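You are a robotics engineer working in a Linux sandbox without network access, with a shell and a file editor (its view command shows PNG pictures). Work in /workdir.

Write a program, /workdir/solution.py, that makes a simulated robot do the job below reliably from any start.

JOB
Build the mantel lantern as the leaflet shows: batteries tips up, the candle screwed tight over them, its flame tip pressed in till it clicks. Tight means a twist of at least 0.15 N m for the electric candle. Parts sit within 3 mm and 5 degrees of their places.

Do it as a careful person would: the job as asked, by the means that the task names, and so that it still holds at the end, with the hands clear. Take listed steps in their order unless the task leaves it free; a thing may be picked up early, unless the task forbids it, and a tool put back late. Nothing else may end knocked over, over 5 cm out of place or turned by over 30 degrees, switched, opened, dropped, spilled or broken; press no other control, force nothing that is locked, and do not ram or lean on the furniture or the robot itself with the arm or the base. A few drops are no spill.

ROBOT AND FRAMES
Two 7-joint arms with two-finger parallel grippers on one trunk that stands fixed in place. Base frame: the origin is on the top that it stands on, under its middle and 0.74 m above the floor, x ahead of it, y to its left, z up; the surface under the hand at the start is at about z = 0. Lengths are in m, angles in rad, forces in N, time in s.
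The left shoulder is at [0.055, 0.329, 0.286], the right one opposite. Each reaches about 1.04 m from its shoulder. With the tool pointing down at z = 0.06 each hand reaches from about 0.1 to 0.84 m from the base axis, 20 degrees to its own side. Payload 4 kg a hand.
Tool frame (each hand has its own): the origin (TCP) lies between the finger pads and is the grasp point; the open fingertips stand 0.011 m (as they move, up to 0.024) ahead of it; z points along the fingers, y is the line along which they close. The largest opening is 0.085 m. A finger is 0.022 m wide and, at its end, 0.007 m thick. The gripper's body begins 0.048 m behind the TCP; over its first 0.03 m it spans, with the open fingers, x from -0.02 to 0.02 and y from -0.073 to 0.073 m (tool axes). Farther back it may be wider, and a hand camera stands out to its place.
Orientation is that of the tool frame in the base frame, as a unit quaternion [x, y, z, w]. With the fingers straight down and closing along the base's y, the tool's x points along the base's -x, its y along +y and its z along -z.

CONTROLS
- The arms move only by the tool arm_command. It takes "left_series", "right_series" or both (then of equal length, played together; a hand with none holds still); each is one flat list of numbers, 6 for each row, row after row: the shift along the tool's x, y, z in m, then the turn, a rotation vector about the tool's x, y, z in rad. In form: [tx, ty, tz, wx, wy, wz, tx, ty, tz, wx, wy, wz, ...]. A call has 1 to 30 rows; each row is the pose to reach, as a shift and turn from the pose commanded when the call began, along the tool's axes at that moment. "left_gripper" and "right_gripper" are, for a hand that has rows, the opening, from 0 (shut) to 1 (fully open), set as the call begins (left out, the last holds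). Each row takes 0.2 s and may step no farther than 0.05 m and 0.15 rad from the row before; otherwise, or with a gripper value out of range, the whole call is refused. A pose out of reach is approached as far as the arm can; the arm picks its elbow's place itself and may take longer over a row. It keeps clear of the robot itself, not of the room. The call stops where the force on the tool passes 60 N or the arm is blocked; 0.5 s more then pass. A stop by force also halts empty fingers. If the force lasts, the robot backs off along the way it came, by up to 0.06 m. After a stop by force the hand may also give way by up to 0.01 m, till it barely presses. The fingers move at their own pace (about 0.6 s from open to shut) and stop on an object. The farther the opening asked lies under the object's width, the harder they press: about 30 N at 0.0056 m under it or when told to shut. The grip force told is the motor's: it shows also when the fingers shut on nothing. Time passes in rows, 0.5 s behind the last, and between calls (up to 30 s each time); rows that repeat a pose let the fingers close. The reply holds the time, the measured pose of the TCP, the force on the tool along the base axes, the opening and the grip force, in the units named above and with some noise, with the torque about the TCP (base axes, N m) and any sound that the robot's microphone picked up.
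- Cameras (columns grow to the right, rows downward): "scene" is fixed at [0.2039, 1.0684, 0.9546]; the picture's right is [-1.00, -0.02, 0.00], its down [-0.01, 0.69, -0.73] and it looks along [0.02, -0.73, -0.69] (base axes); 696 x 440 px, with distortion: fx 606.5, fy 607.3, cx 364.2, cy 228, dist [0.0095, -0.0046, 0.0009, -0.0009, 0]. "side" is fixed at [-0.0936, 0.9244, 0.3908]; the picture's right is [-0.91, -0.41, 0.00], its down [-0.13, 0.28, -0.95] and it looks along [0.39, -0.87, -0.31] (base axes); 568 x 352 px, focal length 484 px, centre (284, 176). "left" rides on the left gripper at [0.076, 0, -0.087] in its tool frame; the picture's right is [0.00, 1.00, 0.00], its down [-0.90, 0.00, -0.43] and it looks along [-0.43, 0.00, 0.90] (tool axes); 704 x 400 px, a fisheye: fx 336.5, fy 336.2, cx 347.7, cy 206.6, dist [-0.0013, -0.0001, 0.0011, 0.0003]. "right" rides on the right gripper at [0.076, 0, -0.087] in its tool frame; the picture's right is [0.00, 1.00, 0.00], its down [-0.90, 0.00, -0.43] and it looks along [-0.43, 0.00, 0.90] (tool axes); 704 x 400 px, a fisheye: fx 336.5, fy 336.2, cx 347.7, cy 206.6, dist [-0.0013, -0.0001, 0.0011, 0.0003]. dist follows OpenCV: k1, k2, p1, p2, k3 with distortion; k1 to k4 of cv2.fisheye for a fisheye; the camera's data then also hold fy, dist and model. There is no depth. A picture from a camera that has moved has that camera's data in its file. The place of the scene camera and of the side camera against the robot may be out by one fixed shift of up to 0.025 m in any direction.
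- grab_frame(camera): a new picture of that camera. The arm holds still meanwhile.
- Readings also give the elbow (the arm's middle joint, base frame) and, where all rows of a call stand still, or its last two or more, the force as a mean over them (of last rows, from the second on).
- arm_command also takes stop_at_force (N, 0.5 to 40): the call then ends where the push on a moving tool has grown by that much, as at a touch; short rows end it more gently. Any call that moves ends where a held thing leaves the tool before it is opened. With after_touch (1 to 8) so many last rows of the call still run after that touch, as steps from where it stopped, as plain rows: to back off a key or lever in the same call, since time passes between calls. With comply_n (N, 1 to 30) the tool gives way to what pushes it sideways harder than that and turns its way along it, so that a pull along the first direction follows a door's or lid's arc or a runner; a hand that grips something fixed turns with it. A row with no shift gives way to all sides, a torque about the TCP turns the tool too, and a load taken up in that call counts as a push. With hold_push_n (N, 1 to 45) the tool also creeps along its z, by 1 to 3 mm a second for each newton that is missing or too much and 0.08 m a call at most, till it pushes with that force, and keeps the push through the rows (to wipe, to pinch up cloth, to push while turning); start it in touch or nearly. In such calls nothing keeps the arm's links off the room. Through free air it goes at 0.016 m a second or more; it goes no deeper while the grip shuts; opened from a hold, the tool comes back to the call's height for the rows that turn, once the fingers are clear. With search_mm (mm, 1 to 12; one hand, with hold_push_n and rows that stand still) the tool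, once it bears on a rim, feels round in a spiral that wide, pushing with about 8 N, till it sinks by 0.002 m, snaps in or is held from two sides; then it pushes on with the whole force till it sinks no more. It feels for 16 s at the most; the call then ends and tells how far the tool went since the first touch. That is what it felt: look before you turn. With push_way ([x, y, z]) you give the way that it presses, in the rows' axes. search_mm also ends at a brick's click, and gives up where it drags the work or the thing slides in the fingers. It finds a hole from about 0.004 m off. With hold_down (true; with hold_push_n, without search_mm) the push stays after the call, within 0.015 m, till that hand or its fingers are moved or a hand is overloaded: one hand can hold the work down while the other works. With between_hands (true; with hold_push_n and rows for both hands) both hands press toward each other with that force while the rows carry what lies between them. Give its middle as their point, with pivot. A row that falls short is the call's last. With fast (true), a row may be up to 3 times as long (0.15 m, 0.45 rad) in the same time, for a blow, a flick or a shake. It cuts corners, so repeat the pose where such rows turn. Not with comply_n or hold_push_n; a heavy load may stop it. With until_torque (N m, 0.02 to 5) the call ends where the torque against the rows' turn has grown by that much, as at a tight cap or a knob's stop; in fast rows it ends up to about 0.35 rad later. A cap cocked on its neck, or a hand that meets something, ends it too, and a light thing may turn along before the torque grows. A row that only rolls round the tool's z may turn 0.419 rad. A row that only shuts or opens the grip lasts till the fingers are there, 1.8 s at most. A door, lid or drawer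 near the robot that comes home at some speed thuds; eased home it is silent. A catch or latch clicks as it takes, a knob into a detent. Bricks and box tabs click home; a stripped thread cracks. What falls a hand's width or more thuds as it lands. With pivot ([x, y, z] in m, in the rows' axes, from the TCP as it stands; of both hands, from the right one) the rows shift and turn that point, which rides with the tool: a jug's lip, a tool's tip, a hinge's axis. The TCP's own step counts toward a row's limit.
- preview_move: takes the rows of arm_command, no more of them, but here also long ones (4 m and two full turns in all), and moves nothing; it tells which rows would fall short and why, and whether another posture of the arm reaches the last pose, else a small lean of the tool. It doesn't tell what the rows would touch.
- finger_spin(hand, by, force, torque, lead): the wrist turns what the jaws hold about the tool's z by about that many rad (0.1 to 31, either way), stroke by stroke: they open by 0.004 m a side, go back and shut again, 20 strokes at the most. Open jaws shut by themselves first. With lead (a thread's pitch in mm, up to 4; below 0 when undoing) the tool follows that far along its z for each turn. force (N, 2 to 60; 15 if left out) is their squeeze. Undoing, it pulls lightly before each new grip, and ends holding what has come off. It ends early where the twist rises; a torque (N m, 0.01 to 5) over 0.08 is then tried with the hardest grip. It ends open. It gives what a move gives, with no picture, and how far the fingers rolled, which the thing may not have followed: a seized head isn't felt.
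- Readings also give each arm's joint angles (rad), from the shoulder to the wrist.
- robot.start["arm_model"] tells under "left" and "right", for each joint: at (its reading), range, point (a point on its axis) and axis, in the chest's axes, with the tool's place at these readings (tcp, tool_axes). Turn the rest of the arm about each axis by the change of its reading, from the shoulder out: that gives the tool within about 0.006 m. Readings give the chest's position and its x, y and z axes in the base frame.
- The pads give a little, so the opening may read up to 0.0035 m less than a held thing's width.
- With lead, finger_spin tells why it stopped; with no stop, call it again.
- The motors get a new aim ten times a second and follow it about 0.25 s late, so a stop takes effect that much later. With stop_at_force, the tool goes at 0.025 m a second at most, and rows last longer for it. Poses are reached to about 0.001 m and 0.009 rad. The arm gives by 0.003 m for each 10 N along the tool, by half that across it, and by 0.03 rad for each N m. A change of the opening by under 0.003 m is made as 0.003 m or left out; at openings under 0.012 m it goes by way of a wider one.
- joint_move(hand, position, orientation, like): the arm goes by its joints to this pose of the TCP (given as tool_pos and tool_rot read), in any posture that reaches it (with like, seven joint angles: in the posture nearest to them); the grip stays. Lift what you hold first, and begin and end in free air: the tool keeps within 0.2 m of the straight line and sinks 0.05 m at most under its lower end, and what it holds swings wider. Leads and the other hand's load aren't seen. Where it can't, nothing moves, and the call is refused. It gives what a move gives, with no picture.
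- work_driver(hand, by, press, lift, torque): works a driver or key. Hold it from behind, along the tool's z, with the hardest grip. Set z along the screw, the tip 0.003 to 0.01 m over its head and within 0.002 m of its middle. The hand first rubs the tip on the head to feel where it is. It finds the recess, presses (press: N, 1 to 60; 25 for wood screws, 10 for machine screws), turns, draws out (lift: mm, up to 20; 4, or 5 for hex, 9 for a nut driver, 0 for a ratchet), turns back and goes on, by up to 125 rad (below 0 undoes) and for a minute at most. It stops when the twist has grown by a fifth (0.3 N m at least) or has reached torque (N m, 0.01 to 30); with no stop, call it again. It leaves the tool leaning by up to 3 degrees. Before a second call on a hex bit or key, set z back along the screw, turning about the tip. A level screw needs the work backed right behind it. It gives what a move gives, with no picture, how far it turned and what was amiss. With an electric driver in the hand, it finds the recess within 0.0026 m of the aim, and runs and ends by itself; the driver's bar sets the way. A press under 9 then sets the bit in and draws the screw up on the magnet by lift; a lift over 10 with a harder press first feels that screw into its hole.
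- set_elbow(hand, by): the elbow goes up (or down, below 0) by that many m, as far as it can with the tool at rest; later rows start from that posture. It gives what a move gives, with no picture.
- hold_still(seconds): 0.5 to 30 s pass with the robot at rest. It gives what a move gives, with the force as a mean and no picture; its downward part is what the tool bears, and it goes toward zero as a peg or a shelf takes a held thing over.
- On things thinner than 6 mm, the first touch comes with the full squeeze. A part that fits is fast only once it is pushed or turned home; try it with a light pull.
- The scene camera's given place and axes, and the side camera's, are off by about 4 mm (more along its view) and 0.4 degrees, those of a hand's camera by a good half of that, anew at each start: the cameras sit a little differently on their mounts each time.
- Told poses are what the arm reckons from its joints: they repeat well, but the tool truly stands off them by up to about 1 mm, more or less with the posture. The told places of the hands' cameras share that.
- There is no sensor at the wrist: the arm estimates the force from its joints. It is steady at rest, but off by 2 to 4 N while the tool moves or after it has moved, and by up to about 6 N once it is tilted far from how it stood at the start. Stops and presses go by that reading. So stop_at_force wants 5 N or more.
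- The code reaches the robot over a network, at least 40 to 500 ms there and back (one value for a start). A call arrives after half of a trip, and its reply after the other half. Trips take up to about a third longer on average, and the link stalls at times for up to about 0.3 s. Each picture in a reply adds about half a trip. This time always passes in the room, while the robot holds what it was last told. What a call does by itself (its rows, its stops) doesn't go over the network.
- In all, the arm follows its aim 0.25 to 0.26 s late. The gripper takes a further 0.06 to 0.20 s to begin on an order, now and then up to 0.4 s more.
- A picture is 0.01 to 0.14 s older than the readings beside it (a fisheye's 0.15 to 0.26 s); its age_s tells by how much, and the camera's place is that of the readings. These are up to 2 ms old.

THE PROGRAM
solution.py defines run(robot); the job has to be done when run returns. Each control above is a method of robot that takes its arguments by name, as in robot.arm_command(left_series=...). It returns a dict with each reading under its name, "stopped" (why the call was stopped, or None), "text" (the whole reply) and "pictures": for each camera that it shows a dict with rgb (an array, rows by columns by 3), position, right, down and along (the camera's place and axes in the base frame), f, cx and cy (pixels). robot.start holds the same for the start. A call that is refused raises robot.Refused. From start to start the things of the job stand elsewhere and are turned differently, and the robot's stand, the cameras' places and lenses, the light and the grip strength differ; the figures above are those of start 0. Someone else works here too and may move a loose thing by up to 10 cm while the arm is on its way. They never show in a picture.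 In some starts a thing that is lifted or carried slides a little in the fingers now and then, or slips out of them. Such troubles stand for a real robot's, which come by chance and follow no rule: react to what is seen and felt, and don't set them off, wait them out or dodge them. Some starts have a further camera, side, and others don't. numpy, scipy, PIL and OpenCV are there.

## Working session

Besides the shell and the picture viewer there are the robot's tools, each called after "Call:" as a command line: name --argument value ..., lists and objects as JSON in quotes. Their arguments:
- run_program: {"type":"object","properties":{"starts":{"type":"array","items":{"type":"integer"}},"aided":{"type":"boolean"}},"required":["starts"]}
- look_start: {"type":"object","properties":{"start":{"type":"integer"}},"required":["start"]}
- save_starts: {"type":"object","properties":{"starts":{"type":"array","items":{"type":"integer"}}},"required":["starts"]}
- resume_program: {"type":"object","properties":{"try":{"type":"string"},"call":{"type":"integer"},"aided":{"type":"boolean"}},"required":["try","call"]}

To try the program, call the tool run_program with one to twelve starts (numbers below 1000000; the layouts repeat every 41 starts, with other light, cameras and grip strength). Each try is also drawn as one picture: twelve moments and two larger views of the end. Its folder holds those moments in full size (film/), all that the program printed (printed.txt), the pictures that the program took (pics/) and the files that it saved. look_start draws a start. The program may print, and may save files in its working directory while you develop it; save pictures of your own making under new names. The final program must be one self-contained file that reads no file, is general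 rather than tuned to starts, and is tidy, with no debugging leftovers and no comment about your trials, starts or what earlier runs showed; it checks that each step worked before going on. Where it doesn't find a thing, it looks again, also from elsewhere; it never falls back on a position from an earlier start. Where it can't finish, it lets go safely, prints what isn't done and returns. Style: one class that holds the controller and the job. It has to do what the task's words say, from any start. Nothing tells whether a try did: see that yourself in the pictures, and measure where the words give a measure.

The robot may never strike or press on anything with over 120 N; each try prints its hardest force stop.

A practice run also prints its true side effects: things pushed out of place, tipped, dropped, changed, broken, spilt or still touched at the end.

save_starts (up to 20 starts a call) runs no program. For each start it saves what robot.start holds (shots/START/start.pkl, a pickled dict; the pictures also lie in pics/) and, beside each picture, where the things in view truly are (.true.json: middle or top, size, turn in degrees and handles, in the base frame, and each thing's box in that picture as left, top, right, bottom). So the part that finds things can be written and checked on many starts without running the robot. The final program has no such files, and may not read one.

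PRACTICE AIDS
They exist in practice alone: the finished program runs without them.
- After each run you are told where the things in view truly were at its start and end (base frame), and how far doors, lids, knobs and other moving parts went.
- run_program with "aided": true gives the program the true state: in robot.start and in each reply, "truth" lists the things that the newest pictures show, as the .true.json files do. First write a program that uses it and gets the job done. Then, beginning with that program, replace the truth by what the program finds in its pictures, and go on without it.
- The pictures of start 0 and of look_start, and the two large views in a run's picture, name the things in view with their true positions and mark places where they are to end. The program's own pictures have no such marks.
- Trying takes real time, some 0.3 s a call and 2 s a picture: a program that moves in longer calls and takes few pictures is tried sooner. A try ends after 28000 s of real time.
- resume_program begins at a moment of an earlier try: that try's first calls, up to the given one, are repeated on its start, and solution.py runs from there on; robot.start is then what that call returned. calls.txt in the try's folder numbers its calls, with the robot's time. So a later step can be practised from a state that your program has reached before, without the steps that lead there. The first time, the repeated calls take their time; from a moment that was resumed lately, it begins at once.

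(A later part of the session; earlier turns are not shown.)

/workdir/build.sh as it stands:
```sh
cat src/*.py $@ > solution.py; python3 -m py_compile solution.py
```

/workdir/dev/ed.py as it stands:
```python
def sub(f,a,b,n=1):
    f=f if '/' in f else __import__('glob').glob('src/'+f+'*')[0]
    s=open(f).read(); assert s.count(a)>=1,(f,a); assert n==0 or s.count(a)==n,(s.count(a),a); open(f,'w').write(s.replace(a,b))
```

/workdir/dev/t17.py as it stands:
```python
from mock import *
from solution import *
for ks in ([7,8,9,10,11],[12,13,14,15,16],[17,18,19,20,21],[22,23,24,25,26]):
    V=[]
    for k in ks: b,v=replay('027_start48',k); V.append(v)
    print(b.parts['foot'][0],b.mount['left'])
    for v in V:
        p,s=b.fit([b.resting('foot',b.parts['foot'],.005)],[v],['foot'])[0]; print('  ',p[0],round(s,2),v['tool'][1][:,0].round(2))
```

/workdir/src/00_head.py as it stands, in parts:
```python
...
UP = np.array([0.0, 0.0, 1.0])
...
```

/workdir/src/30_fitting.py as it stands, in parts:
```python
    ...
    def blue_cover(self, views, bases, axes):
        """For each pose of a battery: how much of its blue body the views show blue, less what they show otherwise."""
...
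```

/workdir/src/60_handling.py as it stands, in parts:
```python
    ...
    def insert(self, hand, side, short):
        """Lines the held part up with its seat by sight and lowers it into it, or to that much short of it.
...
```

```bash
cd /workdir; cat src/20*.py src/40*.py
```

```text
    # ------------------------------------------------------------------ pictures

    def look(self, hand):
        """A new view through a hand's camera."""
        self.move(hand, rest=1)
        view = self.read_picture(hand, self.send("grab_frame", camera=hand)["pictures"][hand])
        if "leaflet" in self.room:
            self.cover_leaflet(view)
        self.notice_gone(view)
        self.dump(view)
        return view

    def read_picture(self, hand, picture):
        axes = Rotation.from_matrix(np.column_stack([picture["right"], picture["down"], picture["along"]])).as_matrix()
        rgb = picture["rgb"].astype(np.float32)
        view = {"hand": hand, "eye": np.array(picture["position"], float), "axes": axes, "tool": self.pose(hand),
                "focal": np.array([picture["f"], picture["fy"]]), "centre": np.array([picture["cx"], picture["cy"]]),
                "bend": np.r_[picture["dist"][::-1], 1], "image": cv2.GaussianBlur(rgb, (0, 0), 0.7)}
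        if hand not in self.rays:
            flat = (np.dstack(np.indices(rgb.shape[:2])[::-1]) - view["centre"]) / view["focal"]
            angle = bent = np.linalg.norm(flat, axis=2, keepdims=True)
            for _ in range(5):
                angle = bent / np.polyval(view["bend"], angle ** 2)
            self.rays[hand] = np.dstack([unit(flat) * np.sin(angle), np.cos(angle)]).astype(np.float32)
        logs = np.log(cv2.GaussianBlur(rgb, (0, 0), 0.8) + 4)
        tones = np.dstack([logs.mean(2), logs[..., 0] - logs[..., 1], logs[..., 2] - logs[..., 1]])
        view["clear"] = view["plain"] = self.clear_of_robot(view)
        wood = view["clear"] & (tones[..., 1] > 0.1) & (tones[..., 2] < -0.22) & (tones[..., 0] > 3.9)
        if wood.mean() > 0.08 or hand not in self.wood:
            self.wood[hand] = np.median(tones[wood], axis=0) if wood.any() else np.array([4.8, 0.23, -0.34])
        view["light"] = tones[..., 0] - self.wood[hand][0]
        view["blue"] = 2 * ramp((tones - self.wood[hand]) @ [0, -1, 1], 0.68, 0.92) - 1
        view["colours"] = self.colours(*(tones - self.wood[hand]).transpose(2, 0, 1))
        return view

    @staticmethod
    def colours(light, red, blue):
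        """How well each pixel fits each colour, from its log ratios to the wood."""
        brown = ramp(np.abs(blue), 0.16, 0.1) * ramp(red, -0.12, -0.07)
        bleached = ramp(blue, 0.1, 0.16) * ramp(red, -0.06, -0.12) * ramp(blue, 0.48, 0.38)
        layers = {FREE: brown * ramp(light, -1.1, -0.8), WOOD: brown * ramp(light, -0.4, -0.2),
                  DARK: brown * ramp(light, -0.12, -0.35), HOLE: ramp(light, -0.5, -1.0),
                  PALE: bleached * ramp(blue, 0.12, 0.22) * ramp(light, -0.5, -0.25),
                  CREAM: bleached * ramp(blue, 0.3, 0.23) * ramp(light, -0.1, 0.25),
                  BLUE: ramp(blue, 0.25, 0.45) * ramp(light, 0, -0.3),
                  ORANGE: ramp(blue, -0.15, -0.35) * ramp(red, 0.03, 0.09),
                  BRASS: ramp(blue, -0.13, -0.28) * ramp(red, 0.12, 0.06),
                  DULL: ramp(blue, 0.06, 0.14) * ramp(red, -0.04, -0.1) * ramp(light, -0.9, -0.6)}
        return np.dstack([layers[k] for k in sorted(layers)]).astype(np.float16)

    def camera(self, view, mount=None):
        mount = self.mount[view["hand"]] if mount is None else mount
        return view["eye"] + view["axes"] @ mount[:3], view["axes"] @ turned(mount[3:])

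    def project(self, view, points, mount=None):
        eye, axes = self.camera(view, mount)
        local = (points - eye) @ axes
        out = np.hypot(local[..., :1], local[..., 1:2]) + 1e-12
        angle = np.arctan2(out, local[..., 2:])
        return view["centre"] + view["focal"] * local[..., :2] * (angle * np.polyval(view["bend"], angle ** 2) / out)

    def pixels(self, view, points, mask="clear"):
        """Row and column of each point in a view, and whether the view shows that pixel."""
        spots = np.rint(self.project(view, points)).astype(int)
        inside = np.clip(spots, 3, np.array(view["clear"].shape[::-1]) - 4)
        index = inside[..., 1], inside[..., 0]
        return index, (spots == inside).all(-1) & view[mask][index]

    def covered(self, view, centres, radii):
        """The pixels that these balls cover."""
        eye, axes = self.camera(view)
        local = (centres - eye) @ axes
        distance = np.linalg.norm(local, axis=1)
        cover = np.zeros(view["image"].shape[:2], bool)
        for way, far, radius in zip(unit(local).astype(np.float32), distance, radii):
            if far > 1.05 * radius and way[2] > -0.2:
                cover |= self.rays[view["hand"]] @ way > math.sqrt(1 - (radius / far) ** 2)
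        return cover

    def clear_of_robot(self, view):
        """The pixels within the lens's circle that show no part of the robot."""
        hand, other = view["hand"], other_than(view["hand"])
        place, axes = view["tool"]
        opening = self.opening(hand)
        tip, half = self.finger_reach(opening), opening / 2
        centres, radii = (list(a) for a in self.body_balls(other, self.joints(other)[None], self.opening(other)))
        centres = list(centres[0])
        for base, axis, radius, low, high in self.robot_cylinders():
            line = base + np.arange(low + 0.01, high, 0.5 * radius + 0.007)[:, None] * axis
            centres, radii = centres + list(line), radii + [radius] * len(line)
        hidden = self.covered(view, np.array(centres), radii).astype(np.uint8)
        pad = 0.012, [(half - 0.001, tip + 0.001), (half + 0.009, tip + 0.001), (half + 0.016, tip - 0.04), (half, tip - 0.04)]
        links = 0.014, [(half - 0.001, tip - 0.039), (half + 0.028, tip - 0.042), (0.068, -0.066), (0, -0.066), (0, -0.048)]
        for (width, corners), sign in itertools.product((pad, links), (-1, 1)):
            points = np.array([(x, sign * y, z) for x in (-width, width) for y, z in corners])
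            points = (points + np.linspace(0, 1, 4)[:, None, None] * (np.roll(points, 1, 0) - points)).reshape(-1, 3)
            outline = self.project(view, place + points @ axes.T)
            cv2.fillConvexPoly(hidden, cv2.convexHull(np.rint(outline).astype(np.int32)), 1)
        return (hidden == 0) & (self.rays[hand][..., 2] > 0.5)

    def cover_leaflet(self, view):
        """Takes the leaflet's drawings out of the pixels whose colours count."""
        eye, axes = self.camera(view)
        normals, offsets = self.room["leaflet"]
        slope = self.rays[view["hand"]] @ (normals @ axes).T.astype(np.float32)
        with np.errstate(divide="ignore", invalid="ignore"):
            far = (offsets - normals @ eye).astype(np.float32) / slope
        view["plain"] = view["clear"] & (np.where(slope < 0, far, 0).max(2) > np.where(slope > 0, far, 9).min(2))

    # ------------------------------------------------------------------ finding things

    def evidence(self, views, points, unseen=0.12):
        """The colours that the views agree on at these points; a point in no view has a little of each."""
        total, weight = np.zeros(points.shape[:-1] + (DULL + 1,), np.float32), np.zeros(points.shape[:-1])
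        free = np.zeros(points.shape[:-1])
        for view in views:
            index, shown = self.pixels(view, points, "plain")
            colours = view["colours"][index].astype(np.float32)
            share = shown / ((points - view["eye"]) ** 2).sum(-1)
            total += colours * share[..., None]
            weight += share
            free = np.maximum(free, colours[..., FREE] * shown)
        mean = total / (weight[..., None] + 1e-9)
        mean[..., FREE] = free
        mean[weight == 0] = unseen
        return mean

    def match(self, views, pattern, angles, centre, span, step):
        """Scores a pattern of coloured points over a grid on the table; gives places, best scores and best angles."""
        rim = int(max(np.hypot(*points[:, :2].T).max() for _, points in pattern) / step) + 2
        size = 2 * int(span / step) + 1
        line = (np.arange(size + 2 * rim) - rim - size // 2) * step
        grid = np.dstack(np.meshgrid(centre[0] + line, centre[1] + line, indexing="ij"))
        layers = {}
        for height in {round(z, 3) for _, points in pattern for z in points[:, 2]}:
            colours = self.evidence(views, np.dstack([grid, np.full(grid.shape[:2], height)]))
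            layers.update({(height, colour): colours[..., colour].copy() for colour, _ in pattern})
        best, best_angle = np.zeros((size, size)), np.zeros((size, size))
        for angle in angles:
            score = 1.0
            for colour, points in pattern:
                cells = np.rint(points @ turned(angle * UP)[:2].T / step).astype(int) + rim
                score = score * (0.01 + sum(layers[round(z, 3), colour][i:i + size, j:j + size]
                                            for (i, j), z in zip(cells, points[:, 2])) / len(points))
            best_angle[score > best] = angle
            best = np.maximum(best, score)
        return grid[rim:-rim, rim:-rim], best ** (1 / len(pattern)), best_angle

    @staticmethod
    def pattern_of(kind, base, axis):
        """A part's coloured points; of a part that lies, only two of each ring, on its upper side."""
        first, second = across(axis)
        angles = np.arange(8) * math.pi / 4 if abs(axis[2]) > 0.7 else np.array([-0.7, 0.7 - math.pi])
        ring = np.outer(np.cos(angles), first) + np.outer(np.sin(angles), second)
        return [(colour, np.vstack([base + height * axis + radius * ring[:len(ring) if radius else 1]
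                                    for radius, height in rings])) for colour, rings in LOOKS[kind]]

    def likeness(self, views, name, pose):
        """From 0 to 1, how well the views' colours agree with a part at this pose."""
        shares = [0.01 + self.evidence(views, points, 0.5)[:, colour].mean()
                  for colour, points in self.pattern_of(kind_of(name), *pose)]
        return np.prod(shares) ** (1 / len(shares))

    def candidates(self, views, kind, centre, span, step):
        """The likeliest poses of a kind of part on the table, as (score, base, axis), the best first."""
        length, radius, found = LENGTH[kind], SECTION[kind][0][:, 0].max(), []
        upright, lying = (np.zeros(3), UP), (np.array([-length / 2, 0, radius]), level(0.0))
        rests = {"battery": [(1, *upright), (0.85, *lying), (0.8, length * UP, -UP)], "candle": [(1, *lying), (0.8, *upright)],
                 "flame": [(1, *lying)], "chimney": [(1, *upright), (0.8, *lying)]}.get(kind, [(1, *upright)])
        for odds, base, axis in rests:
            angles = [0.0] if axis[2] else np.radians(np.arange(0, 360, 10))
            places, scores, angles = self.match(views, self.pattern_of(kind, base, axis), angles, centre, span, step)
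            scores = odds * cv2.GaussianBlur(scores, (0, 0), 0.7) * self.on_table(places, 0.8 * radius)
            for _ in range(3):
                top = np.unravel_index(scores.argmax(), scores.shape)
                turn = turned(angles[top] * UP)
                found.append((scores[top], np.r_[places[top], 0] + turn @ base, turn @ axis))
                scores[np.linalg.norm(places - places[top], axis=2) < 0.4 * length] = 0
        return sorted(found, key=lambda item: -item[0])

    def on_table(self, places, margin):
        points = np.dstack([places, np.full(places.shape[:2], 0.03)])
        return np.all([(points @ normals.T - offsets).max(-1) > margin - 0.012
                       for name, (normals, offsets) in self.room.items() if name != "block"], axis=0)

    def box(self, place, angle, faces):
        """A convex solid from its faces (normal, offset) in its own frame."""
        normals = np.array([normal for normal, _ in faces], float) @ turned(angle * UP).T
        return normals, np.array([offset for _, offset in faces]) + normals[:, :2] @ place

    def best_match(self, views, pattern, centre, span, step):
        """A pattern's place and angle, first roughly and then finely."""
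        angles = np.radians(np.arange(0, 360, 6))
        for _ in range(2):
            places, scores, best = self.match(views, pattern, angles, centre, span, step)
            top = np.unravel_index(scores.argmax(), scores.shape)
            centre, angles, span, step = places[top], best[top] + np.radians(np.arange(-6, 6.1, 1.5)), 2 * step, step / 2
        return scores[top], centre, best[top]

    def find_leaflet(self, views):
        """Enters the leaflet as an obstacle and gives the way from its face to its back."""
        def face(xs, zs, ahead):
            return np.array([(x, -0.0965 + 0.51 * z - ahead, z) for x in xs for z in zs])

        width, heights = np.linspace(-0.195, 0.195, 7), (0.015, 0.07, 0.14, 0.22)
        pattern = [(PALE, face(width, heights[:1], 0)), (PALE, face(width, heights[1:], 0)), (FREE, face(width, [0], 0.012)),
                   (FREE, face(width, [0], 0.14))]
        for end in (-1, 1):
            pattern += [(FREE, face([end * 0.225], heights[:3], 0)), (PALE, face([end * 0.2], heights[:3], 0))]
        score, place, angle = self.best_match(views, pattern, (0.45, 0), 0.5, 0.01)
        if score < 0.4:
            return None
        self.room["leaflet"] = self.box(place, angle, [((1, 0, 0), 0.218), ((-1, 0, 0), 0.218), ((0, 0, 1), 0.272),
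                                                       ((0, 1, 0), 0.1), ((0, -0.891, 0.454), 0.093), ((0, 0, -1), 0)])
        return level(angle + math.pi / 2)

    def find_boards(self, views, back):
        """Enters the boards round the table as obstacles; behind the leaflet stands the room's wall."""
        line = np.arange(-1.5, 1.5, 0.01)
        grid = np.dstack(np.meshgrid(line, line, indexing="ij"))
        free, board = (self.evidence(views, np.dstack([grid, np.full(grid.shape[:2], z)]))[..., colour]
                       for z, colour in ((0, FREE), (0.06, DULL)))
        free, board = (ramp(layer, 0.3, 0.8) for layer in (free, board))
        lengths = []
        for degrees in range(360):
            spin = cv2.getRotationMatrix2D((150, 150), -degrees, 1)
            near, far = (cv2.warpAffine(layer, spin, layer.shape) for layer in (free, board))
            edge = (near[154:-4] + near[155:-3]) / 2 * (1 - near[157:-1]) * (far[157:-1] + far[158:]) / 2
            lengths.append(0.01 * edge.sum(1))
        lengths = np.array(lengths)
        first = lengths.max(1).reshape(4, 90).sum(0).argmax()
        for degrees in range(first, 360, 90):
            way, offset = level(math.radians(degrees)), 0.06 + 0.01 * lengths[degrees].argmax()
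            if back is not None and way @ back > 0.7 and lengths[degrees].max() > 0.1:
                self.room["wall"] = self.convex([-way], [-offset - 0.02])
            if lengths[degrees].max() > 0.15:
                self.room[f"board {degrees // 90}"] = self.convex([-way, UP], [-offset, 0.17])

    def find_block(self, views, centre, span):
        """Enters the parts block, known by its three holes, as an obstacle."""
< truncated lines 242-278 >
....inf), np.zeros((len(places), places.shape[1], 7))
        cost = cost + strain + 3 * ramp(least, 0.02, 0) ** 3 + 0.3 * ramp(least, 0.05, 0)
        for k in np.argsort(-cost):
            costs[number[k]], postures[number[k]] = cost[k], [link[k] for link in chain]
        return costs, postures

    def grips_of(self, name, axis):
        """The grips to try on a resting part, each with a cost: its base and axis in the tool frame."""
        (width, height, past, best), lying = GRIP[kind_of(name)], abs(axis[2]) < 0.7
        if lying:
            leans = (35, 45, 55, 65, 75, 85, 105, 120, 135) if width > 0.03 else (74, 80, 86, 94, 103, 110)
        else:
            leans = (-15, 0, 15, 30, 45, 60, 75)[:6 if name == "roof" else 7] if axis[2] > 0 else (105, 112)
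        for lean in np.radians(leans):
            depth = min(past, (width / 2 - 0.0012 - 0.011 * abs(math.cos(lean))) / math.sin(lean)) if lying else past
            own_axis = np.array([math.sin(lean), 0, -math.cos(lean)])
            yield 1.5 * abs(lean - best), (name, (self.finger_reach(width) - depth) * UP - height * own_axis, own_axis)

    def makeshift_grips(self, name, axis):
        """Grips that serve only to move a thin part that lies: with the pads' corners, or end to end."""
        width, length = GRIP[kind_of(name)][0], LENGTH[kind_of(name)]
        if width > 0.03 or abs(axis[2]) > 0.7:
            return
        for lean in np.radians((45, 60, 120, 135)):
            sin, cos = math.sin(lean), math.cos(lean)
            middle = [math.copysign(0.011, cos), 0, self.finger_reach(width)] - 0.4 * width * np.array([cos, 0, sin])
            yield 2, (name, middle - length / 2 * np.array([sin, 0, -cos]), np.array([sin, 0, -cos]))
        pinches = (0, 0.006), (-0.005, 0.006), (0.005, 0.006), (-0.007, 0.004), (0.007, 0.004)
        for sign, (aside, past) in itertools.product((-1, 1), pinches):
            own_base = np.array([aside, -sign * length / 2, self.finger_reach(length) - past])
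            yield 2 + 100 * abs(aside), (name, own_base, np.array([0.0, sign, 0]))

    @staticmethod
    def tool_poses(load, base, axis, side):
        """Tool places and axes that put a held part at a pose, with the hand to the given side of it."""
        def frame(along, aside):
            aside = unit(aside - (aside * along).sum(-1, keepdims=True) * along)
            return np.stack(np.broadcast_arrays(aside, np.cross(along, aside), along), -1)

        _, own_base, own_axis = load
        own_side = UP if abs(own_axis[1]) > 0.7 else np.cross(own_axis, [0, 1.0, 0])
        axes = frame(axis, side) @ frame(own_axis, own_side).T
        return base - axes @ own_base, axes

    @staticmethod
    def sides_of(name, axis):
        """The ways round a resting part from which it can be taken."""
        if abs(axis[2]) > 0.7:
            return level(np.radians(np.arange(0, 360, 12)))
        rolls = np.radians([0, -9, 9, -18, 18, -26, 26] if GRIP[kind_of(name)][0] > 0.03 else [0, -30, 30, -45, 45])
        return np.outer(np.sin(rolls), across(axis)[0]) - np.outer(np.cos(rolls), UP)

    def on_lantern(self, place):
        return np.ndim(place) == 1 and np.linalg.norm((place - self.parts["foot"][0])[:2]) < 0.03

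    def lift_from(self, name, base, axes):
        """The first move with a part that has been taken: off the lantern it has to go straight up."""
        if self.on_lantern(base):
            return (SEAT[kind_of(name)][0] - base[2]) * UP
        return 0.02 * (UP - axes[..., 2])

    @staticmethod
    def lookout(axes):
        """How far above its way to a part a hand stays while it looks, if its camera is on its lower side."""
        return np.clip(-0.11 * axes[..., 2, :1], 0, 0.08) * UP

    def pick_options(self, hand, load, base, axis, sides):
        """Ways to take a resting part, or to put it down, with this grip: costs and postures."""
        place, axes = self.tool_poses(load, base, axis, sides)
        places = np.stack([place - 0.06 * axes[:, :, 2] + self.lookout(axes), place - 0.03 * axes[:, :, 2], place,
                           place + self.lift_from(load[0], base, axes)], 1)
        return self.routes(hand, places, np.repeat(axes[:, None], 4, 1), width_of(load) + PLAY, ignore=[load[0]])

    def seat_of(self, name):
        """Where a part's lower end belongs."""
        place = self.parts[BELOW[kind_of(name)]][0] * [1, 1, 0] + SEAT[kind_of(name)][2] * UP
        if kind_of(name) == "battery":
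            place += BORE_OFFSET * level(self.bore_angle + math.pi * (name == "battery 2"))
        return place

    def seat_options(self, hand, load, short=0.0):
        """Ways to bring a held part to its seat, or that much short of it: costs, postures and sides."""
        name = load[0]
        over, _, seat = SEAT[kind_of(name)]
        sides = level(np.radians(np.arange(0, 360, 8)))
        place, axes = self.tool_poses(load, self.seat_of(name) + short * UP, UP, sides)
        hover = place + (over - seat - short) * UP
        places = np.stack([hover + 0.02 * UP, hover, place, place + 0.05 * unit(UP - 2 * axes[:, :, 2])], 1)
        opening = GRIP[kind_of(name)][0] + 0.005
        costs, postures = self.routes(hand, places, np.repeat(axes[:, None], 4, 1), opening, load, [name])
        return costs, postures, sides

    def best_seating(self, hand, load):
        """The best way to seat a held part: cost, postures, side, and how far short of the seat it is let go."""
        for short in {"battery": (0.0, 0.006, 0.02), "flame": (0.004, 0.006)}.get(kind_of(load[0]), (0.0,)):
            costs, postures, sides = self.seat_options(hand, load, short)
            if np.isfinite(costs).any():
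                break
        best = costs.argmin()
        return costs[best] + 100 * short, postures[best], sides[best], short

    def plan_pick(self, name, rate_goal, makeshift=False):
        """The best way to take a part for a goal: the hand, the grip, the side and the postures; or None."""
        (base, axis), plans = self.parts[name], []
        sides, grips = self.sides_of(name, axis), list(self.grips_of(name, axis))
        if makeshift:
            grips += self.makeshift_grips(name, axis)
        for hand, (cost, load) in itertools.product(HANDS, grips):
            costs, postures = self.pick_options(hand, load, base, axis, sides)
            costs += (abs(axis[2]) < 0.7) * 4 * (1 + sides[:, 2]) + self.random.random(len(costs)) * self.restless
            best = costs.argmin()
            if np.isfinite(costs[best]):
                plans.append((cost + costs[best] + rate_goal(hand, load)[0], hand, load, sides[best], postures[best]))
        plan = min(plans, key=lambda item: item[0], default=[np.inf])
        self.note("plan", name, plan[0], *([plan[1], plan[2][2], plan[3]] if len(plan) > 1 else []))
        return plan[1:] if np.isfinite(plan[0]) else None

    def free_spots(self, name, lying):
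        """Poses on the bare table for a part, rated by how well it can be seated from there: costs, bases, axes, sides."""
        places = np.array([(x, y, 0.01) for x in np.arange(0.15, 0.66, 0.04) for y in np.arange(-0.4, 0.41, 0.04)])
        room = self.gaps(places, 0, [name])
        costs = 3 * ramp(room, 0.13, 0.05) + np.linalg.norm(places - self.parts["foot"][0], axis=1)
        chosen = np.argsort(costs)[:40].repeat(8)
        ways, places = np.tile(level(np.arange(8) * math.pi / 4), (40, 1)), places[chosen] * [1, 1, 0]
        if lying:
            kind = kind_of(name)
            bases, axes, sides = places + SECTION[kind][0][:, 0].max() * UP - LENGTH[kind] / 2 * ways, ways, 0 * ways - UP
        else:
            bases, axes, sides = places, 0 * ways + UP, ways
        onward = np.full(len(chosen), 10.0)
        for hand in HANDS if lying else ():
            seatings = [(cost + self.best_seating(hand, load)[0], load) for cost, load in self.grips_of(name, axes[0])]
            cost, load = min(seatings, key=lambda item: item[0])
            onward = np.minimum(onward, cost + self.pick_options(hand, load, bases, axes, sides)[0])
        best = np.argsort(costs[chosen] + onward)[:120]
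        return (costs[chosen] + onward)[best], bases[best], axes[best], sides[best]

    def best_spot(self, hand, load, spots):
        """The best way to put a held part down on one of the spots: cost, postures, base, axis and side."""
        costs, postures = self.pick_options(hand, load, *spots[1:])
        best = (costs + spots[0]).argmin()
        return (costs + spots[0])[best], postures[best], *(values[best] for values in spots[1:])

    def gap_between(self, hand, postures, others):
        """How far each of the other arm's postures keeps from this arm on its way through its own."""
        centres, radii = self.body_balls(hand, self.sampled([self.joints(hand), *postures], 0.3), FULL_OPEN)
        own, sizes = self.body_balls(other_than(hand), others, self.opening(other_than(hand)))
        return np.min([self.ball_gaps(own, sizes, row, radii).min(1) for row in centres], axis=0)

    def make_room(self, hand, postures):
        """Parks the other arm clear of these postures of this one, unless it already is."""
        other = other_than(hand)
        now = self.joints(other)
        parks = np.array([now] + [[turn, lift, 0, bend, 0, min(math.pi - lift - bend, 1.7), np.clip(now[6], -2, 2)]
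                                  for turn in np.arange(-1.5, 1.6, 0.25) for lift in (-0.4, -0.1, 0.2) for bend in (1.3, 1.6, 1.9)])
        height = self.forward(self.arms[other], parks)[0][:, 2]
        cost = (4 * ramp(self.gap_between(hand, postures, parks), 0.13, -0.1) + ramp(height, 0.3, 0.1)
                + 0.08 * np.abs(parks - now).sum(1))
        cost[1:] += 0.15 + np.where(self.clearance(other, parks[1:], self.opening(other)) > 0.025, 0, np.inf)
        for k in np.argsort(cost)[:8]:
            if k == 0 or self.travel(other, parks[k]):
                break

    def watch_poses(self, focus):
        """Tool places and axes from which a hand's camera has a point in the upper middle or at a side of its picture."""
        angle, rise, far = (a.ravel() for a in np.meshgrid(np.radians(np.arange(0, 360, 15)), (0.4, 0.62, 0.85), (0.23, 0.3, 0.4)))
        toward = -np.cos(rise)[:, None] * level(angle) - np.sin(rise)[:, None] * UP
        down = unit(toward * toward[:, 2:] - UP)
        axes = []
        for ray in unit([(-0.25, 0, 1), (-0.2, 0.75, 1), (-0.2, -0.75, 1)]):
            own = unit(UP - ray * ray[2]) * (1 if ray[1] else -1)
            axes.append(np.stack([toward, down, np.cross(toward, down)], -1) @ np.array([ray, own, np.cross(ray, own)]))
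        axes = np.concatenate(axes)
        return np.tile(focus - far[:, None] * toward, (3, 1)) - axes @ CAMERA_AT, axes

    def hindrance(self, places, axes, targets, hand, posture):
        """How badly a camera at each tool pose sees the points: cut off, hidden, or in front of the leaflet."""
        eyes = places + axes @ CAMERA_AT
        rays = targets - eyes[:, None]
        local = unit(rays) @ axes @ CAMERA_AXES
        right, down = (unit(local[..., :2]) * np.arccos(local[..., 2:])).transpose(2, 0, 1)
        cut = (down < -0.52) | (np.hypot(right, down) > 0.97) | (down > 0.05 + 0.5 * ramp(np.abs(right), 0.15, 0.9))
        before, behind = (eyes[:, None, None] + rays[:, :, None] * np.linspace(*span, 12)[:, None] for span in ((0, 0.85), (1, 2.5)))
        centres, radii = self.body_balls(hand, posture[None], self.opening(hand))
        free = np.minimum(self.gaps(before, 0, ["foot", *self.seated]), self.ball_gaps(before, 0, centres[0], radii)).min(2)
        normals, offsets = self.room.get("leaflet", (UP[None], -1))
        return (cut + ramp(free, 0.02, -0.005) + 0.15 * ((behind @ normals.T - offsets).max(-1) < 0).any(2)).mean(1)

    def post_watcher(self, hand, postures, height, anew=False):
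        """Places the other hand so that it sees the lantern, up to a height; tells whether it got there.

        It looks along the line on which this hand closes or, placed anew, square to its present view."""
        other, foot = other_than(hand), self.parts["foot"][0] * [1, 1, 0]
        wished = self.forward(self.arms[hand], postures[1:2])[1][0, :, 1]
        if anew:
            wished = unit(np.cross(self.pose(other)[0] + self.pose(other)[1] @ CAMERA_AT - foot, UP))
        if self.opening(other) > 0.03:
            self.move(other, opening=0)
        places, axes = self.watch_poses(foot + 0.5 * height * UP)
        costs, posts = self.routes(other, places[:, None], axes[:, None], 0)
        places, axes, costs, posts = (a[np.isfinite(costs)] for a in (places, axes, costs, posts[:, 0]))
        way, gap = places + axes @ CAMERA_AT - foot, self.gap_between(hand, postures, posts)
        hindrance = self.hindrance(places, axes, foot + np.linspace(0, height, 5)[:, None] * UP, hand, postures[1])
        costs += (8 * hindrance + (6 if anew else 2.5) * (1 - (unit(way * [1, 1, 0]) @ wished) ** 2) + 4 * np.linalg.norm(way, axis=1)
                  + unit(way)[:, 2] + 4 * ramp(gap, 0.12, 0) ** 2 + 20 * (gap < 0.04) + self.random.random(len(costs)) * self.restless)
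        for k in np.argsort(costs)[:10]:
            if self.travel(other, posts[k]):
                self.note("watcher", other, way[k], costs[k], gap[k], unit(way[k] * [1, 1, 0]) @ wished, hindrance[k])
                return True
        return False

    def go_along(self, hand, postures, watched=0.0):
        """Takes the arm to the first of a route's postures; the other one makes room, then watches up to a height."""
        self.make_room(hand, postures)
        if not self.travel(hand, postures[0]):
            raise Setback(f"there is no clear path for the {hand} arm")
        if watched and not self.post_watcher(hand, postures, watched):
            raise Setback(f"the {other_than(hand)} hand cannot get a view of the lantern")

    def go_to_best(self, hand, places, axes, extra=0.0, ignore=(), watched=0.0):
        """Takes the empty hand to the start of the best of these routes; gives that route's places and axes."""
        costs, postures = self.routes(hand, places, axes, self.opening(hand), ignore=ignore)
        costs = costs + extra + self.random.random(len(costs)) * self.restless
        if not np.isfinite(costs).any():
            raise Setback(f"the {hand} hand cannot get where it is needed")
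        self.go_along(hand, postures[costs.argmin()], watched)
        return places[costs.argmin()], axes[costs.argmin()]

    def go_with_either(self, places, axes, opening, extra=0.0, ignore=(), watched=0.0):
        """The same with the hand that suits better, opened so far; gives that hand too."""
        hand = min(HANDS, key=lambda hand: (self.routes(hand, places, axes, opening, ignore=ignore)[0] + extra).min()
                   + self.random.random() * self.restless)
        self.move(hand, opening=opening)
        return hand, *self.go_to_best(hand, places, axes, extra, ignore, watched)
```

```bash
cd /workdir; cat src/60*.py src/70*.py
```

```text
    # ------------------------------------------------------------------ handling

    def pick(self, hand, load, side, postures):
        """Takes a resting part, looking at it twice on the way."""
        name, width = load[0], width_of(load)
        self.move(hand, opening=width + PLAY)
        self.go_along(hand, postures)
        for share in (0.7, 0):
            base, axis = self.confirm(name, [self.look(hand)])
            place, axes = self.tool_poses(load, base, axis, side)
            self.reach(hand, place - 0.028 * axes[:, 2] + share * self.lookout(axes), axes, within=0.0008)
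        thin = GRIP[kind_of(name)][0] < 0.02 and abs(axis[2]) < 0.7      # the fingers then feel for the table
        self.move(hand, place - 0.004 * thin * UP, axes, step=0.002 if thin else 0.004, stop_at_force=6)
        self.note("grasp", self.pose(hand)[0] - place)
        if np.linalg.norm(self.pose(hand)[0] - place) > 0.005:
            raise Setback(f"the fingers met something on their way to the {name}")
        if thin:
            self.move(hand, self.pose(hand)[0] + 0.0012 * UP)
        self.move(hand, opening=width - PLAY)
        if not width - 0.005 < self.opening(hand) < width + 0.004:
            self.move(hand, opening=width + PLAY)
            raise Setback(f"the fingers did not close on the {name}")
        place, axes = self.pose(hand)
        own_base = (base - place) @ axes * [1, 0, 1] + load[1] * [0, 1, 0]
        self.held[hand] = name, own_base, unit(axis @ axes * [1, 0, 1]) if width == GRIP[kind_of(name)][0] else load[2]
        del self.parts[name]
        self.move(hand, place + self.lift_from(name, base, axes), step=0.015)

    def lower(self, hand, height, step, force):
        """Lowers the load's base to a height, or till it bears on something; gives the height it got to."""
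        name = self.held[hand][0]
        drop = self.things()[name][0][2] - height
        reply = self.move(hand, self.pose(hand)[0] - drop * UP, step=step, stop_at_force=force)
        self.note("lower", name, height, self.things()[name][0], reply["stopped"], np.array(self.state[hand + "_force"]))
        return self.things()[name][0][2]

    def let_go(self, hand):
        load = self.held[hand]
        self.parts[load[0]], self.held[hand] = self.things()[load[0]], None
        self.move(hand, opening=width_of(load) + 0.007)
        place, axes = self.pose(hand)
        self.move(hand, place + 0.05 * unit(UP - 2 * axes[:, 2]), step=0.015)

    def put_down(self, hand, spots=None):
        """Lays or stands the held part on a free spot of the table."""
        name, _, own_axis = load = self.held[hand]
        spots = spots or self.free_spots(name, name not in ("chimney", "roof") and own_axis[2] > -0.85)
        cost, postures, base, axis, side = self.best_spot(hand, load, spots)
        self.note("put down", name, cost, base, axis)
        if not np.isfinite(cost):
            raise Setback(f"there is no place to put the {name} down")
        self.go_along(hand, postures)
        self.reach(hand, *self.tool_poses(load, base + 0.015 * UP, axis, side))
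        self.lower(hand, base[2] - 0.004, 0.002, 5)
        self.move(hand, self.pose(hand)[0] + 0.0005 * UP)
        self.let_go(hand)
        self.parts[name] = base, axis

    def shift_block(self, name):
        """Slides the parts block 3 cm away from a part that lies against it."""
        (place, angle), middle = self.block, middle_of(name, self.parts[name])
        shifts = 0.03 * level(angle + np.arange(4) * math.pi / 2)
        outline = np.array([(x, y, 0.01) for x in np.linspace(-0.075, 0.075, 7) for y in (-0.025, 0.025)]) @ turned(angle * UP).T
        normals, offsets = self.room["block"]
        costs = [10 * ramp(self.gaps(place + shift + outline, 0, [name, "block"]).min(), 0.005, -0.005)
                 - 100 * min((normals @ (middle - shift) - offsets).max(), 0.035) for shift in shifts]
        shift = shifts[np.argmin(costs)]
        along, way = (a.ravel() for a in np.meshgrid((-0.03, 0, 0.03), (angle, angle + math.pi)))
        grips = place + along[:, None] * level(angle) + (self.finger_reach(0.05) + 0.005) * UP
        places = np.stack([grips + 0.05 * UP, grips, grips + shift, grips + shift + 0.05 * UP], 1)
        axes = np.repeat(hand_axes(UP, level(way), np.zeros(len(way)))[:, None], 4, 1)
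        hand, (above, grip, moved, clear), axes = self.go_with_either(places, axes, 0.075, 10 * np.abs(along), ["block"])
        self.move(hand, grip, axes[0], step=0.004, stop_at_force=6)
        if np.linalg.norm(self.pose(hand)[0] - grip) > 0.005:
            raise Setback("the fingers met something on their way to the block")
        self.move(hand, opening=0.044)
        self.block_shifted = True
        self.move(hand, moved, step=0.004, stop_at_force=12)
        self.enter_block((place + self.pose(hand)[0] - grip)[:2], angle)
        self.move(hand, opening=0.065)
        self.move(hand, clear)

    def insert(self, hand, side, short):
        """Lines the held part up with its seat by sight and lowers it into it, or to that much short of it.

        Once it has borne on the rim, it is watched from two sides and tried at places that spiral outward."""
        name, misses = self.held[hand][0], 0
        _, entry, depth = SEAT[kind_of(name)]
        for _ in range(10):
            seat = self.measure(hand, misses > 0) + 0.0004 * math.sqrt(max(misses - 1, 0)) * level(2.4 * misses)
            base = self.things()[name][0]
            self.reach(hand, *self.tool_poses(self.held[hand], np.r_[seat[:2], max(base[2], entry + 0.002)], UP, side), within=0.0003)
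            if base[2] > entry + 0.009:
                if self.lower(hand, entry + 0.004, 0.004, 7) > entry + 0.007:
                    self.move(hand, self.pose(hand)[0] + 0.004 * UP)
            elif np.linalg.norm((seat - base)[:2]) < 0.0025:
                goal = depth + short - 0.002 * (not short)
                height = self.lower(hand, max(entry - 0.007, goal), 0.0012, 7 + misses)
                if goal + 0.001 < height < entry - 0.004:
                    height = self.lower(hand, goal - 0.001 * (not short), 0.003, 10 + 2 * misses)
                if name == "roof" and height < entry - 0.003:
                    height = self.lower(hand, depth - 0.012, 0.0015, 20)
                if height < depth + short + (0.006 if kind_of(name) == "battery" else 0.0025):
                    return
                misses += 1
                self.move(hand, self.pose(hand)[0] + max(entry + 0.004 - height, 0.003) * UP, step=0.005)
        self.bores_known = False
        raise Setback(f"the {name} did not go into its seat")

    def seat(self, hand):
        """Puts the held part into its seat, lets it go and checks that it is there."""
        name = self.held[hand][0]
        cost, postures, side, short = self.best_seating(hand, self.held[hand])
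        if not np.isfinite(cost):
            self.put_down(hand)
            raise Setback(f"the {name} cannot be seated from this grip")
        self.go_along(hand, postures, SEAT[kind_of(name)][0] + 0.03)
        self.insert(hand, side, short)
        self.let_go(hand)
        self.accept(hand, name)

    def accept(self, hand, name, least=0.4):
        """Counts a part as built in if the two cameras show it in its seat."""
        seat = self.seat_of(name)
        self.parts[name] = seat + 0.002 * (name == "flame") * UP, UP
        excess = self.inspect(hand, name, least) - seat[2]
        self.parts[name][0][2] = seat[2] + excess * (excess > 0.001)
        if excess > PROUD.get(kind_of(name), 0.003):
            raise Setback(f"the {name} is not down in its seat")
        self.seated.append(name)

    def recheck(self, name):
        """Looks, from above, at a part that may be on the lantern but was not seen to go into its seat."""
        top = self.parts[name][0][2] + LENGTH[kind_of(name)]
        hand, _ = self.above(name, (top + 0.09, top + 0.07), 0.06)
        with contextlib.suppress(Setback):
            self.accept(hand, name, 0.56)
        if name in self.missing:
            raise Setback(f"the {name} is not on the lantern")

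    def above(self, name, heights, opening, rolls=()):
        """Takes an empty hand, pointing down, above a built-in part; gives the hand and its axes."""
        stops = [(height, 0) for height in heights] + [(heights[-1], roll) for roll in rolls]
        first = hand_axes(UP, level(np.radians(np.arange(0, 360, 15))), np.zeros(24))
        places = np.tile([self.parts[name][0] * [1, 1, 0] + height * UP for height, _ in stops], (24, 1, 1))
        axes = np.stack([first @ turned(roll * UP) for _, roll in stops], 1)
        hand, _, axes = self.go_with_either(places, axes, opening, ignore=self.seated, watched=heights[-1])
        return hand, axes[0]

    def tighten(self):
        """Screws the candle down till the twist is well over what counts as tight."""
        hand, axes = self.above("candle", (0.16, 0.095), 0.066, (1.5, 3.0, 4.5))
        self.inspect(hand, "candle")
        place = self.parts["candle"][0] * [1, 1, 0]
        self.reach(hand, place + 0.13 * UP, axes, within=0.0006)
        if self.move(hand, place + 0.095 * UP, axes, step=0.005, stop_at_force=7)["stopped"]:
            raise Setback("the fingers met something on their way round the candle")
        reply = self.send("finger_spin", hand=hand, by=16, force=15, torque=TIGHT, lead=2)
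        self.note("spin", reply["fingers rolled"], reply["strokes"], self.pose(hand)[0], self.joints(hand)[6])
        self.move(hand, opening=0.06)
        self.move(hand, self.pose(hand)[0] + 0.06 * UP)
        self.parts["candle"] = place + 0.021 * UP, UP
        height = self.inspect(hand, "candle")
        if "rose to the torque" not in (reply["stopped"] or "") or height > SCREWED_DOWN + 0.002:
            raise Setback("the candle is not yet tight")
        self.parts["candle"] = self.parts["candle"][0] * [1, 1, 0] + SCREWED_DOWN * UP, UP

    def press(self, name):
        """Presses a part with one fingertip, harder and harder till it is home; the flame tip has to click."""
        seat = SEAT[kind_of(name)][2]
        depth = seat + LENGTH[kind_of(name)] + self.finger_reach(0)
        hand, axes = self.above(name, (depth + 0.047, depth), 0.0)
        height = self.inspect(hand, name)
        home = self.seat_of(name) * [1, 1, 0] + depth * UP + 0.003 * axes[:, 1]
        self.reach(hand, home + (0.013 + height - seat) * UP, axes, within=0.0005)
        for past in (0.004, 0.007, 0.01, 0.013, 0.016):       # the arm gives by 3 mm for each 10 N
            reply = self.move(hand, home - past * UP, axes, step=0.0012, stop_at_force=40)
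            left = self.pose(hand)[0][2] - depth
            self.note("press", past, self.pose(hand)[0] - home, self.state[hand + "_force"], reply.get("heard"))
            if reply.get("heard") or reply["stopped"] or self.state[hand + "_force"][2] > 45 or name != "flame" and left < 0:
                break
        self.move(hand, self.pose(hand)[0] + 0.05 * UP)
        self.parts[name][0][2] = seat
        height = self.inspect(hand, name)
        if height > seat + (0.004 if name == "flame" else 0.002) or abs(left) > 0.003:
            self.parts[name][0][2] = height
            if kind_of(name) == "battery":                    # it is wedged and has to come out again
                self.seated.remove(name)
                self.take(name)
            raise Setback(f"the {name} is not pressed home")

    # ------------------------------------------------------------------ the job

    def take(self, name):
        """Gets a part into a hand in a grip that can seat it, if need be by way of a better spot; gives the hand."""
        plan = self.plan_pick(name, self.best_seating)
        if not plan and self.block and not self.block_shifted:
            block = self.room.pop("block")
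            hindered = self.plan_pick(name, self.best_seating)
            self.room["block"] = block
            if hindered:
                self.shift_block(name)
                plan = self.plan_pick(name, self.best_seating)
        if not plan:
            spots = self.free_spots(name, name not in ("chimney", "roof"))
            detour = self.plan_pick(name, lambda hand, load: self.best_spot(hand, load, spots), makeshift=True)
            if detour:
                self.pick(*detour)
                self.put_down(detour[0], spots)
                plan = self.plan_pick(name, self.best_seating)
        if not plan:
            raise Setback(f"the {name} cannot be taken")
        self.pick(*plan)
        return plan[0]

    def install(self, name):
        """One step of the leaflet."""
        holder = next((hand for hand in HANDS if self.held[hand]), None)
        for lost in ("foot", name):
            if lost in self.missing:
                self.search(lost)
        if kind_of(name) == "battery" and not self.bores_known:
            self.calibrate(other_than(holder))
        if name not in self.seated and not holder and self.on_lantern(self.parts[name][0]):
            self.recheck(name)
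        if name not in self.seated:
            self.seat(holder or self.take(name))
        if name == "candle":
            self.tighten()
        elif name == "flame" or kind_of(name) in PROUD and self.parts[name][0][2] > self.seat_of(name)[2]:
            self.press(name)

    def prepare(self, hand):
        if "foot" in self.missing:
            self.search("foot")
        self.calibrate(hand)

    def order_batteries(self):
        """A battery that lies needs a level hand, for which there is more room while the holder is empty."""
        first, second = STEPS[:2]
        if first not in self.missing and second not in self.missing and abs(self.parts[second][1][2]) < 0.7:
            self.parts[first], self.parts[second] = self.parts[second], self.parts[first]

    def withdraw(self):
        """Backs each hand away from whatever it is close to."""
        for hand in HANDS:
            if self.clearance(hand, self.joints(hand)[None], self.opening(hand), self.held[hand])[0] < 0.008:
                place, axes = self.pose(hand)
                self.move(hand, place + 0.04 * (UP if self.held[hand] else unit(UP - 2 * axes[:, 2])), step=0.015)

    def persist(self, step, *arguments, tries=8):
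        """Tries a step till it works, a little differently after each setback."""
        for tried in range(tries):
            self.restless = 0.2 * tried
            try:
                if tried:
                    self.withdraw()
                return step(*arguments)
            except Setback as setback:
                print("Setback:", setback)
                self.note("Setback:", setback)
                reason = setback
        raise reason

    def clear_hands(self):
        """Puts down whatever is still held, and lifts the hand that is next to the lantern."""
        for hand in HANDS:
            if self.held[hand]:
                self.put_down(hand)
            place = self.pose(hand)[0]
            if "foot" in self.parts and np.linalg.norm((place - self.parts["foot"][0])[:2]) < 0.08:
                self.move(hand, place + 0.06 * UP)

    def build(self):
        left = list(STEPS)
        try:
            self.persist(self.survey)
            for hand in HANDS:
                self.persist(self.prepare, hand)
            self.order_batteries()
            while left:
                self.persist(self.install, left[0])
                left.pop(0)
            print("The lantern is built.")
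        except Setback as setback:
            print(f"Not done: {', '.join(left)} ({setback}).")
        try:
            self.persist(self.clear_hands, tries=3)
        except Setback as setback:
            print(f"The hands are not clear ({setback}).")


def run(robot):
    LanternBuilder(robot).build()
```

```bash
cd /workdir; cat dev/ed.py; cat dev/mock.py; python3 - <<'E'
import sys; sys.path.insert(0,'dev')
from ed import sub
sub('30','''    def blue_cover(self, views, bases, axes):
        """For each pose of a battery: how much of its blue body the views show blue, less what they show otherwise."""''','''    def blue_cover(self, views, bases, axes, hidden=0):
        """For each pose of a battery: how much of its blue body the views show blue, less what they show otherwise."""''')
sub('30','''covers.append((view["blue"][index] * shown).mean(1))''','''covers.append(np.where(shown, view["blue"][index], hidden).mean(1))''')
sub('50','''self.blue_cover([view], bases, 0 * bases + UP) for view in views''','''self.blue_cover([view], bases, 0 * bases + UP, -1) for view in views''')
E
./build.sh; cd dev; python3 t17.py 2>&1 | tail -n 30 | cut -c1-200
```

```text
def sub(f,a,b,n=1):
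    f=f if '/' in f else __import__('glob').glob('src/'+f+'*')[0]
    s=open(f).read(); assert s.count(a)>=1,(f,a); assert n==0 or s.count(a)==n,(s.count(a),a); open(f,'w').write(s.replace(a,b))
import sys,pickle,time,json; sys.path.insert(0,'.'); sys.path.insert(0,'dev')
import numpy as np
from scipy.spatial.transform import Rotation
np.set_printoptions(precision=4,suppress=True,linewidth=170)
class Mock:
    "kinematics only"
    class Refused(Exception): pass
    def __init__(s,i):
        s.i=i; s.start=pickle.load(open(f'shots/{i}/start.pkl','rb')); s.b=None; s.log=[]
    def put(s,h,q):
        p,R=s.b.forward(s.b.arms[h],np.array([q]))[:2]
        return {h+'_tool_pos':p[0].tolist(),h+'_tool_rot':Rotation.from_matrix(R[0]).as_quat().tolist(),h+'_joint angles':list(q),'stopped':None,'text':''}
    def joint_move(s,hand,position,orientation,like):
        s.log.append(('jm',hand,np.round(position,3))); return s.put(hand,np.array(like))
    def arm_command(s,**k):
        out={'stopped':None,'text':''}
        for h in('left','right'):
            if h+'_series' in k:
                p,R=s.b.pose(h); q=s.b.joints(h)
                for r in np.reshape(k[h+'_series'],(-1,6)):
                    q=s.b.inverse(h,(p+R@r[:3])[None],(R@Rotation.from_rotvec(r[3:]).as_matrix())[None],q[None],8,False)[0][0]
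                out.update(s.put(h,q))
                if h+'_gripper' in k: out[h+'_grip_width']=k[h+'_gripper']*.085
        return out
    def grab_frame(s,camera): return {'pictures':{}}
def truth(i):
    out={}
    import glob
    for f in glob.glob(f'shots/{i}/pics/*.true.json'):
        for t in json.load(open(f)) if isinstance(json.load(open(f)),list) else json.load(open(f))['things']:
            out[(t['name'],tuple(np.round(t.get('middle',t.get('top')),3)))]=t
    return list(out.values())
import glob,cv2
def truth(i):
    th={}
    for f in glob.glob(f'shots/{i}/pics/*.true.json'):
        for t in json.load(open(f))['things']: th[(t['name'],tuple(t['centre']))]=t
    out={}; nb=0
    for (n,c),t in sorted(th.items()):
        n={'tip':'flame'}.get(n.split()[-1],n.split()[-1]); c=np.array(c); y=np.radians(t['yaw'])
        if n=='battery': nb+=1; n=f'battery {nb}'
        if n in('leaflet','block'): out[n]=(c,y); continue
        L={'foot':.05,'battery':.05,'candle':.076,'flame':.045,'chimney':.135,'roof':.05}[n.split()[0]]
        a=np.array([0,0,1.])
        if t['tilt']>45:
            y+={'candle':np.pi,'flame':-np.pi/2,'battery':np.pi}[n.split()[0]]; a=np.array([np.cos(y),np.sin(y),0])
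        out[n]=(c-a*L/2,a)
    if i==22: out['block']=(np.array([.19,.085,.009]),-np.pi/2)
    return out
def loadpic(f):
    p=json.load(open(f.replace('.png','.json'))); p['rgb']=cv2.imread(f)[:,:,::-1].copy(); return p
SURVEYS={int(d.split('start')[1]):d for d in sorted(glob.glob('runs/01[45]_start*'))}
def survey_pics(i):
    return [f for f in sorted(glob.glob(SURVEYS[i]+'/pics/*.png')) if 'left' in f or 'right' in f]
def view_of(b,f,opening=None):
    "offline view from a saved hand picture"
    CAMERA_AT=np.array([.076,0,-.087])
    p=loadpic(f); h='left' if 'left' in f.split('/')[-1] else 'right'
    A=Rotation.from_matrix(np.column_stack([p['right'],p['down'],p['along']])).as_matrix()
    M=np.array([[0,-.902,-.4317],[1,0,0],[0,-.4317,.902]]); R=Rotation.from_matrix(A@M.T).as_matrix()
    b.state[h+'_tool_pos']=p['position']-R@CAMERA_AT; b.state[h+'_tool_rot']=Rotation.from_matrix(R).as_quat()
    if opening is not None: b.state[h+'_grip_width']=opening
    return b.read_picture(h,p)
def survey_views(i):
    from solution import LanternBuilder
    r=Mock(i); b=r.b=LanternBuilder(r); F=survey_pics(i)
    V=[view_of(b,f) for f in F[:2]]
    for h in('left','right'): b.state[h+'_joint angles']=[0.6,0.1,0.3,1.5,0,1.5,0]
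    return b,V+[view_of(b,f,0.) for f in F[2:]]
def overlay(b,v,name,pose,size=200,pad=12):
    from solution import LENGTH,kind_of
    P,_=b.contour(v,name,*pose); tip=b.project(v,pose[0]+pose[1]*LENGTH[kind_of(name)]); uv=np.vstack([b.project(v,P),tip]); c=(uv.max(0)+uv.min(0))/2; n=int((uv.max(0)-uv.min(0)).max())+2*pad
    im=np.clip(v['image'],0,255)[...,::-1].astype(np.uint8); s=size/n
    im=cv2.resize(cv2.getRectSubPix(np.ascontiguousarray(im),(n,n),tuple(map(float,c))),(size,size),interpolation=cv2.INTER_CUBIC)
    for k,a in enumerate(uv): cv2.circle(im,tuple(np.round((a-c)*s+size/2-.5).astype(int)),3 if k==len(uv)-1 else 1 if size>250 else 0,(0,0,255) if k==len(uv)-1 else (0,255,0),-1)
    return im
def true_world(i):
    from solution import LanternBuilder,level,UP
    r=Mock(i); b=r.b=LanternBuilder(r); T=truth(i); b.room={'behind':b.convex([level(0.0)],[-0.24])}; b.calibrated={'left','right'}
    c,y=T.pop('leaflet'); b.room['leaflet']=b.box(c[:2],y,[((1,0,0),.218),((-1,0,0),.218),((0,0,1),.272),((0,1,0),.1),((0,-.891,.454),.093),((0,0,-1),0)])
    back=round((y+np.pi/2)/(np.pi/2))%4
    b.room['wall']=b.convex([-level(back*np.pi/2)],[-(.45 if back else (.75 if c[0]>.5 else .68))])
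    for k,o in enumerate({0:(.73,min(.64,.64+c[1]),None,.73),1:(1.03,.43,.13,None),3:(1.03,None,.13,.43)}[back]):
        if o: b.room[f'board {k}']=b.convex([-level(k*np.pi/2),UP],[-o,.17])
    if 'block' in T:
        c,y=T.pop('block'); b.enter_block(c[:2],y)
    b.parts=T
    b.bore_angle=[np.radians(t['yaw']) for f in glob.glob(f'shots/{i}/pics/*.true.json') for t in json.load(open(f))['things'] if t['name']=='lantern foot'][0]
    for h in('left','right'): b.state.update(r.put(h,[0.6,0.1,0.3,1.5,0,1.5,0]))
    return b
def replay(run,k):
    "builder state and view at view number k of a run"
    from solution import LanternBuilder
    run=sorted(glob.glob(f'runs/{run}*'),key=len)[0]; i=int(run.split('start')[1])%41
    r=Mock(i if i<30 else 0); b=r.b=getattr(replay,'b',None) or LanternBuilder(r); replay.b=b; b.note=lambda *w:print(*[np.round(np.hstack(x),4) if isinstance(x,(tuple,np.ndarray)) else x for x in w])
    d=pickle.load(open(f'{run}/view_{k:03d}.pkl','rb')); h=d.pop('hand'); b.rays={}
    for n,v in d.items(): setattr(b,n,v)
    if b.bore_angle is None: b.bore_angle=0.
    f=[f for f in sorted(glob.glob(run+'/pics/*.png'),key=lambda f:int(f.split('/')[-1].split('_')[0])) if '/000_' not in f][k-1]
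    v=b.read_picture(h,loadpic(f))
    if 'leaflet' in b.room: b.cover_leaflet(v)
    return b,v
def full(b,v,things=None):
    im=np.clip(v['image'],0,255)[...,::-1].astype(np.uint8).copy()
    for n,p in (b.things() if things is None else things).items():
        for a in b.project(v,b.contour(v,n,*p)[0]): cv2.circle(im,tuple(np.round(a).astype(int)),0,(0,255,0),-1)
    return im
Traceback (most recent call last):
  File "/workdir/dev/t17.py", line 5, in <module>
    for k in ks: b,v=replay('027_start48',k); V.append(v)
                     ~~~~~~^^^^^^^^^^^^^^^^^
  File "/workdir/dev/mock.py", line 94, in replay
    run=sorted(glob.glob(f'runs/{run}*'),key=len)[0]; i=int(run.split('start')[1])%41
        ~~~~~~~~~~~~~~~~~~~~~~~~~~~~~~~~~~~~~~~~~^^^
IndexError: list index out of range
```

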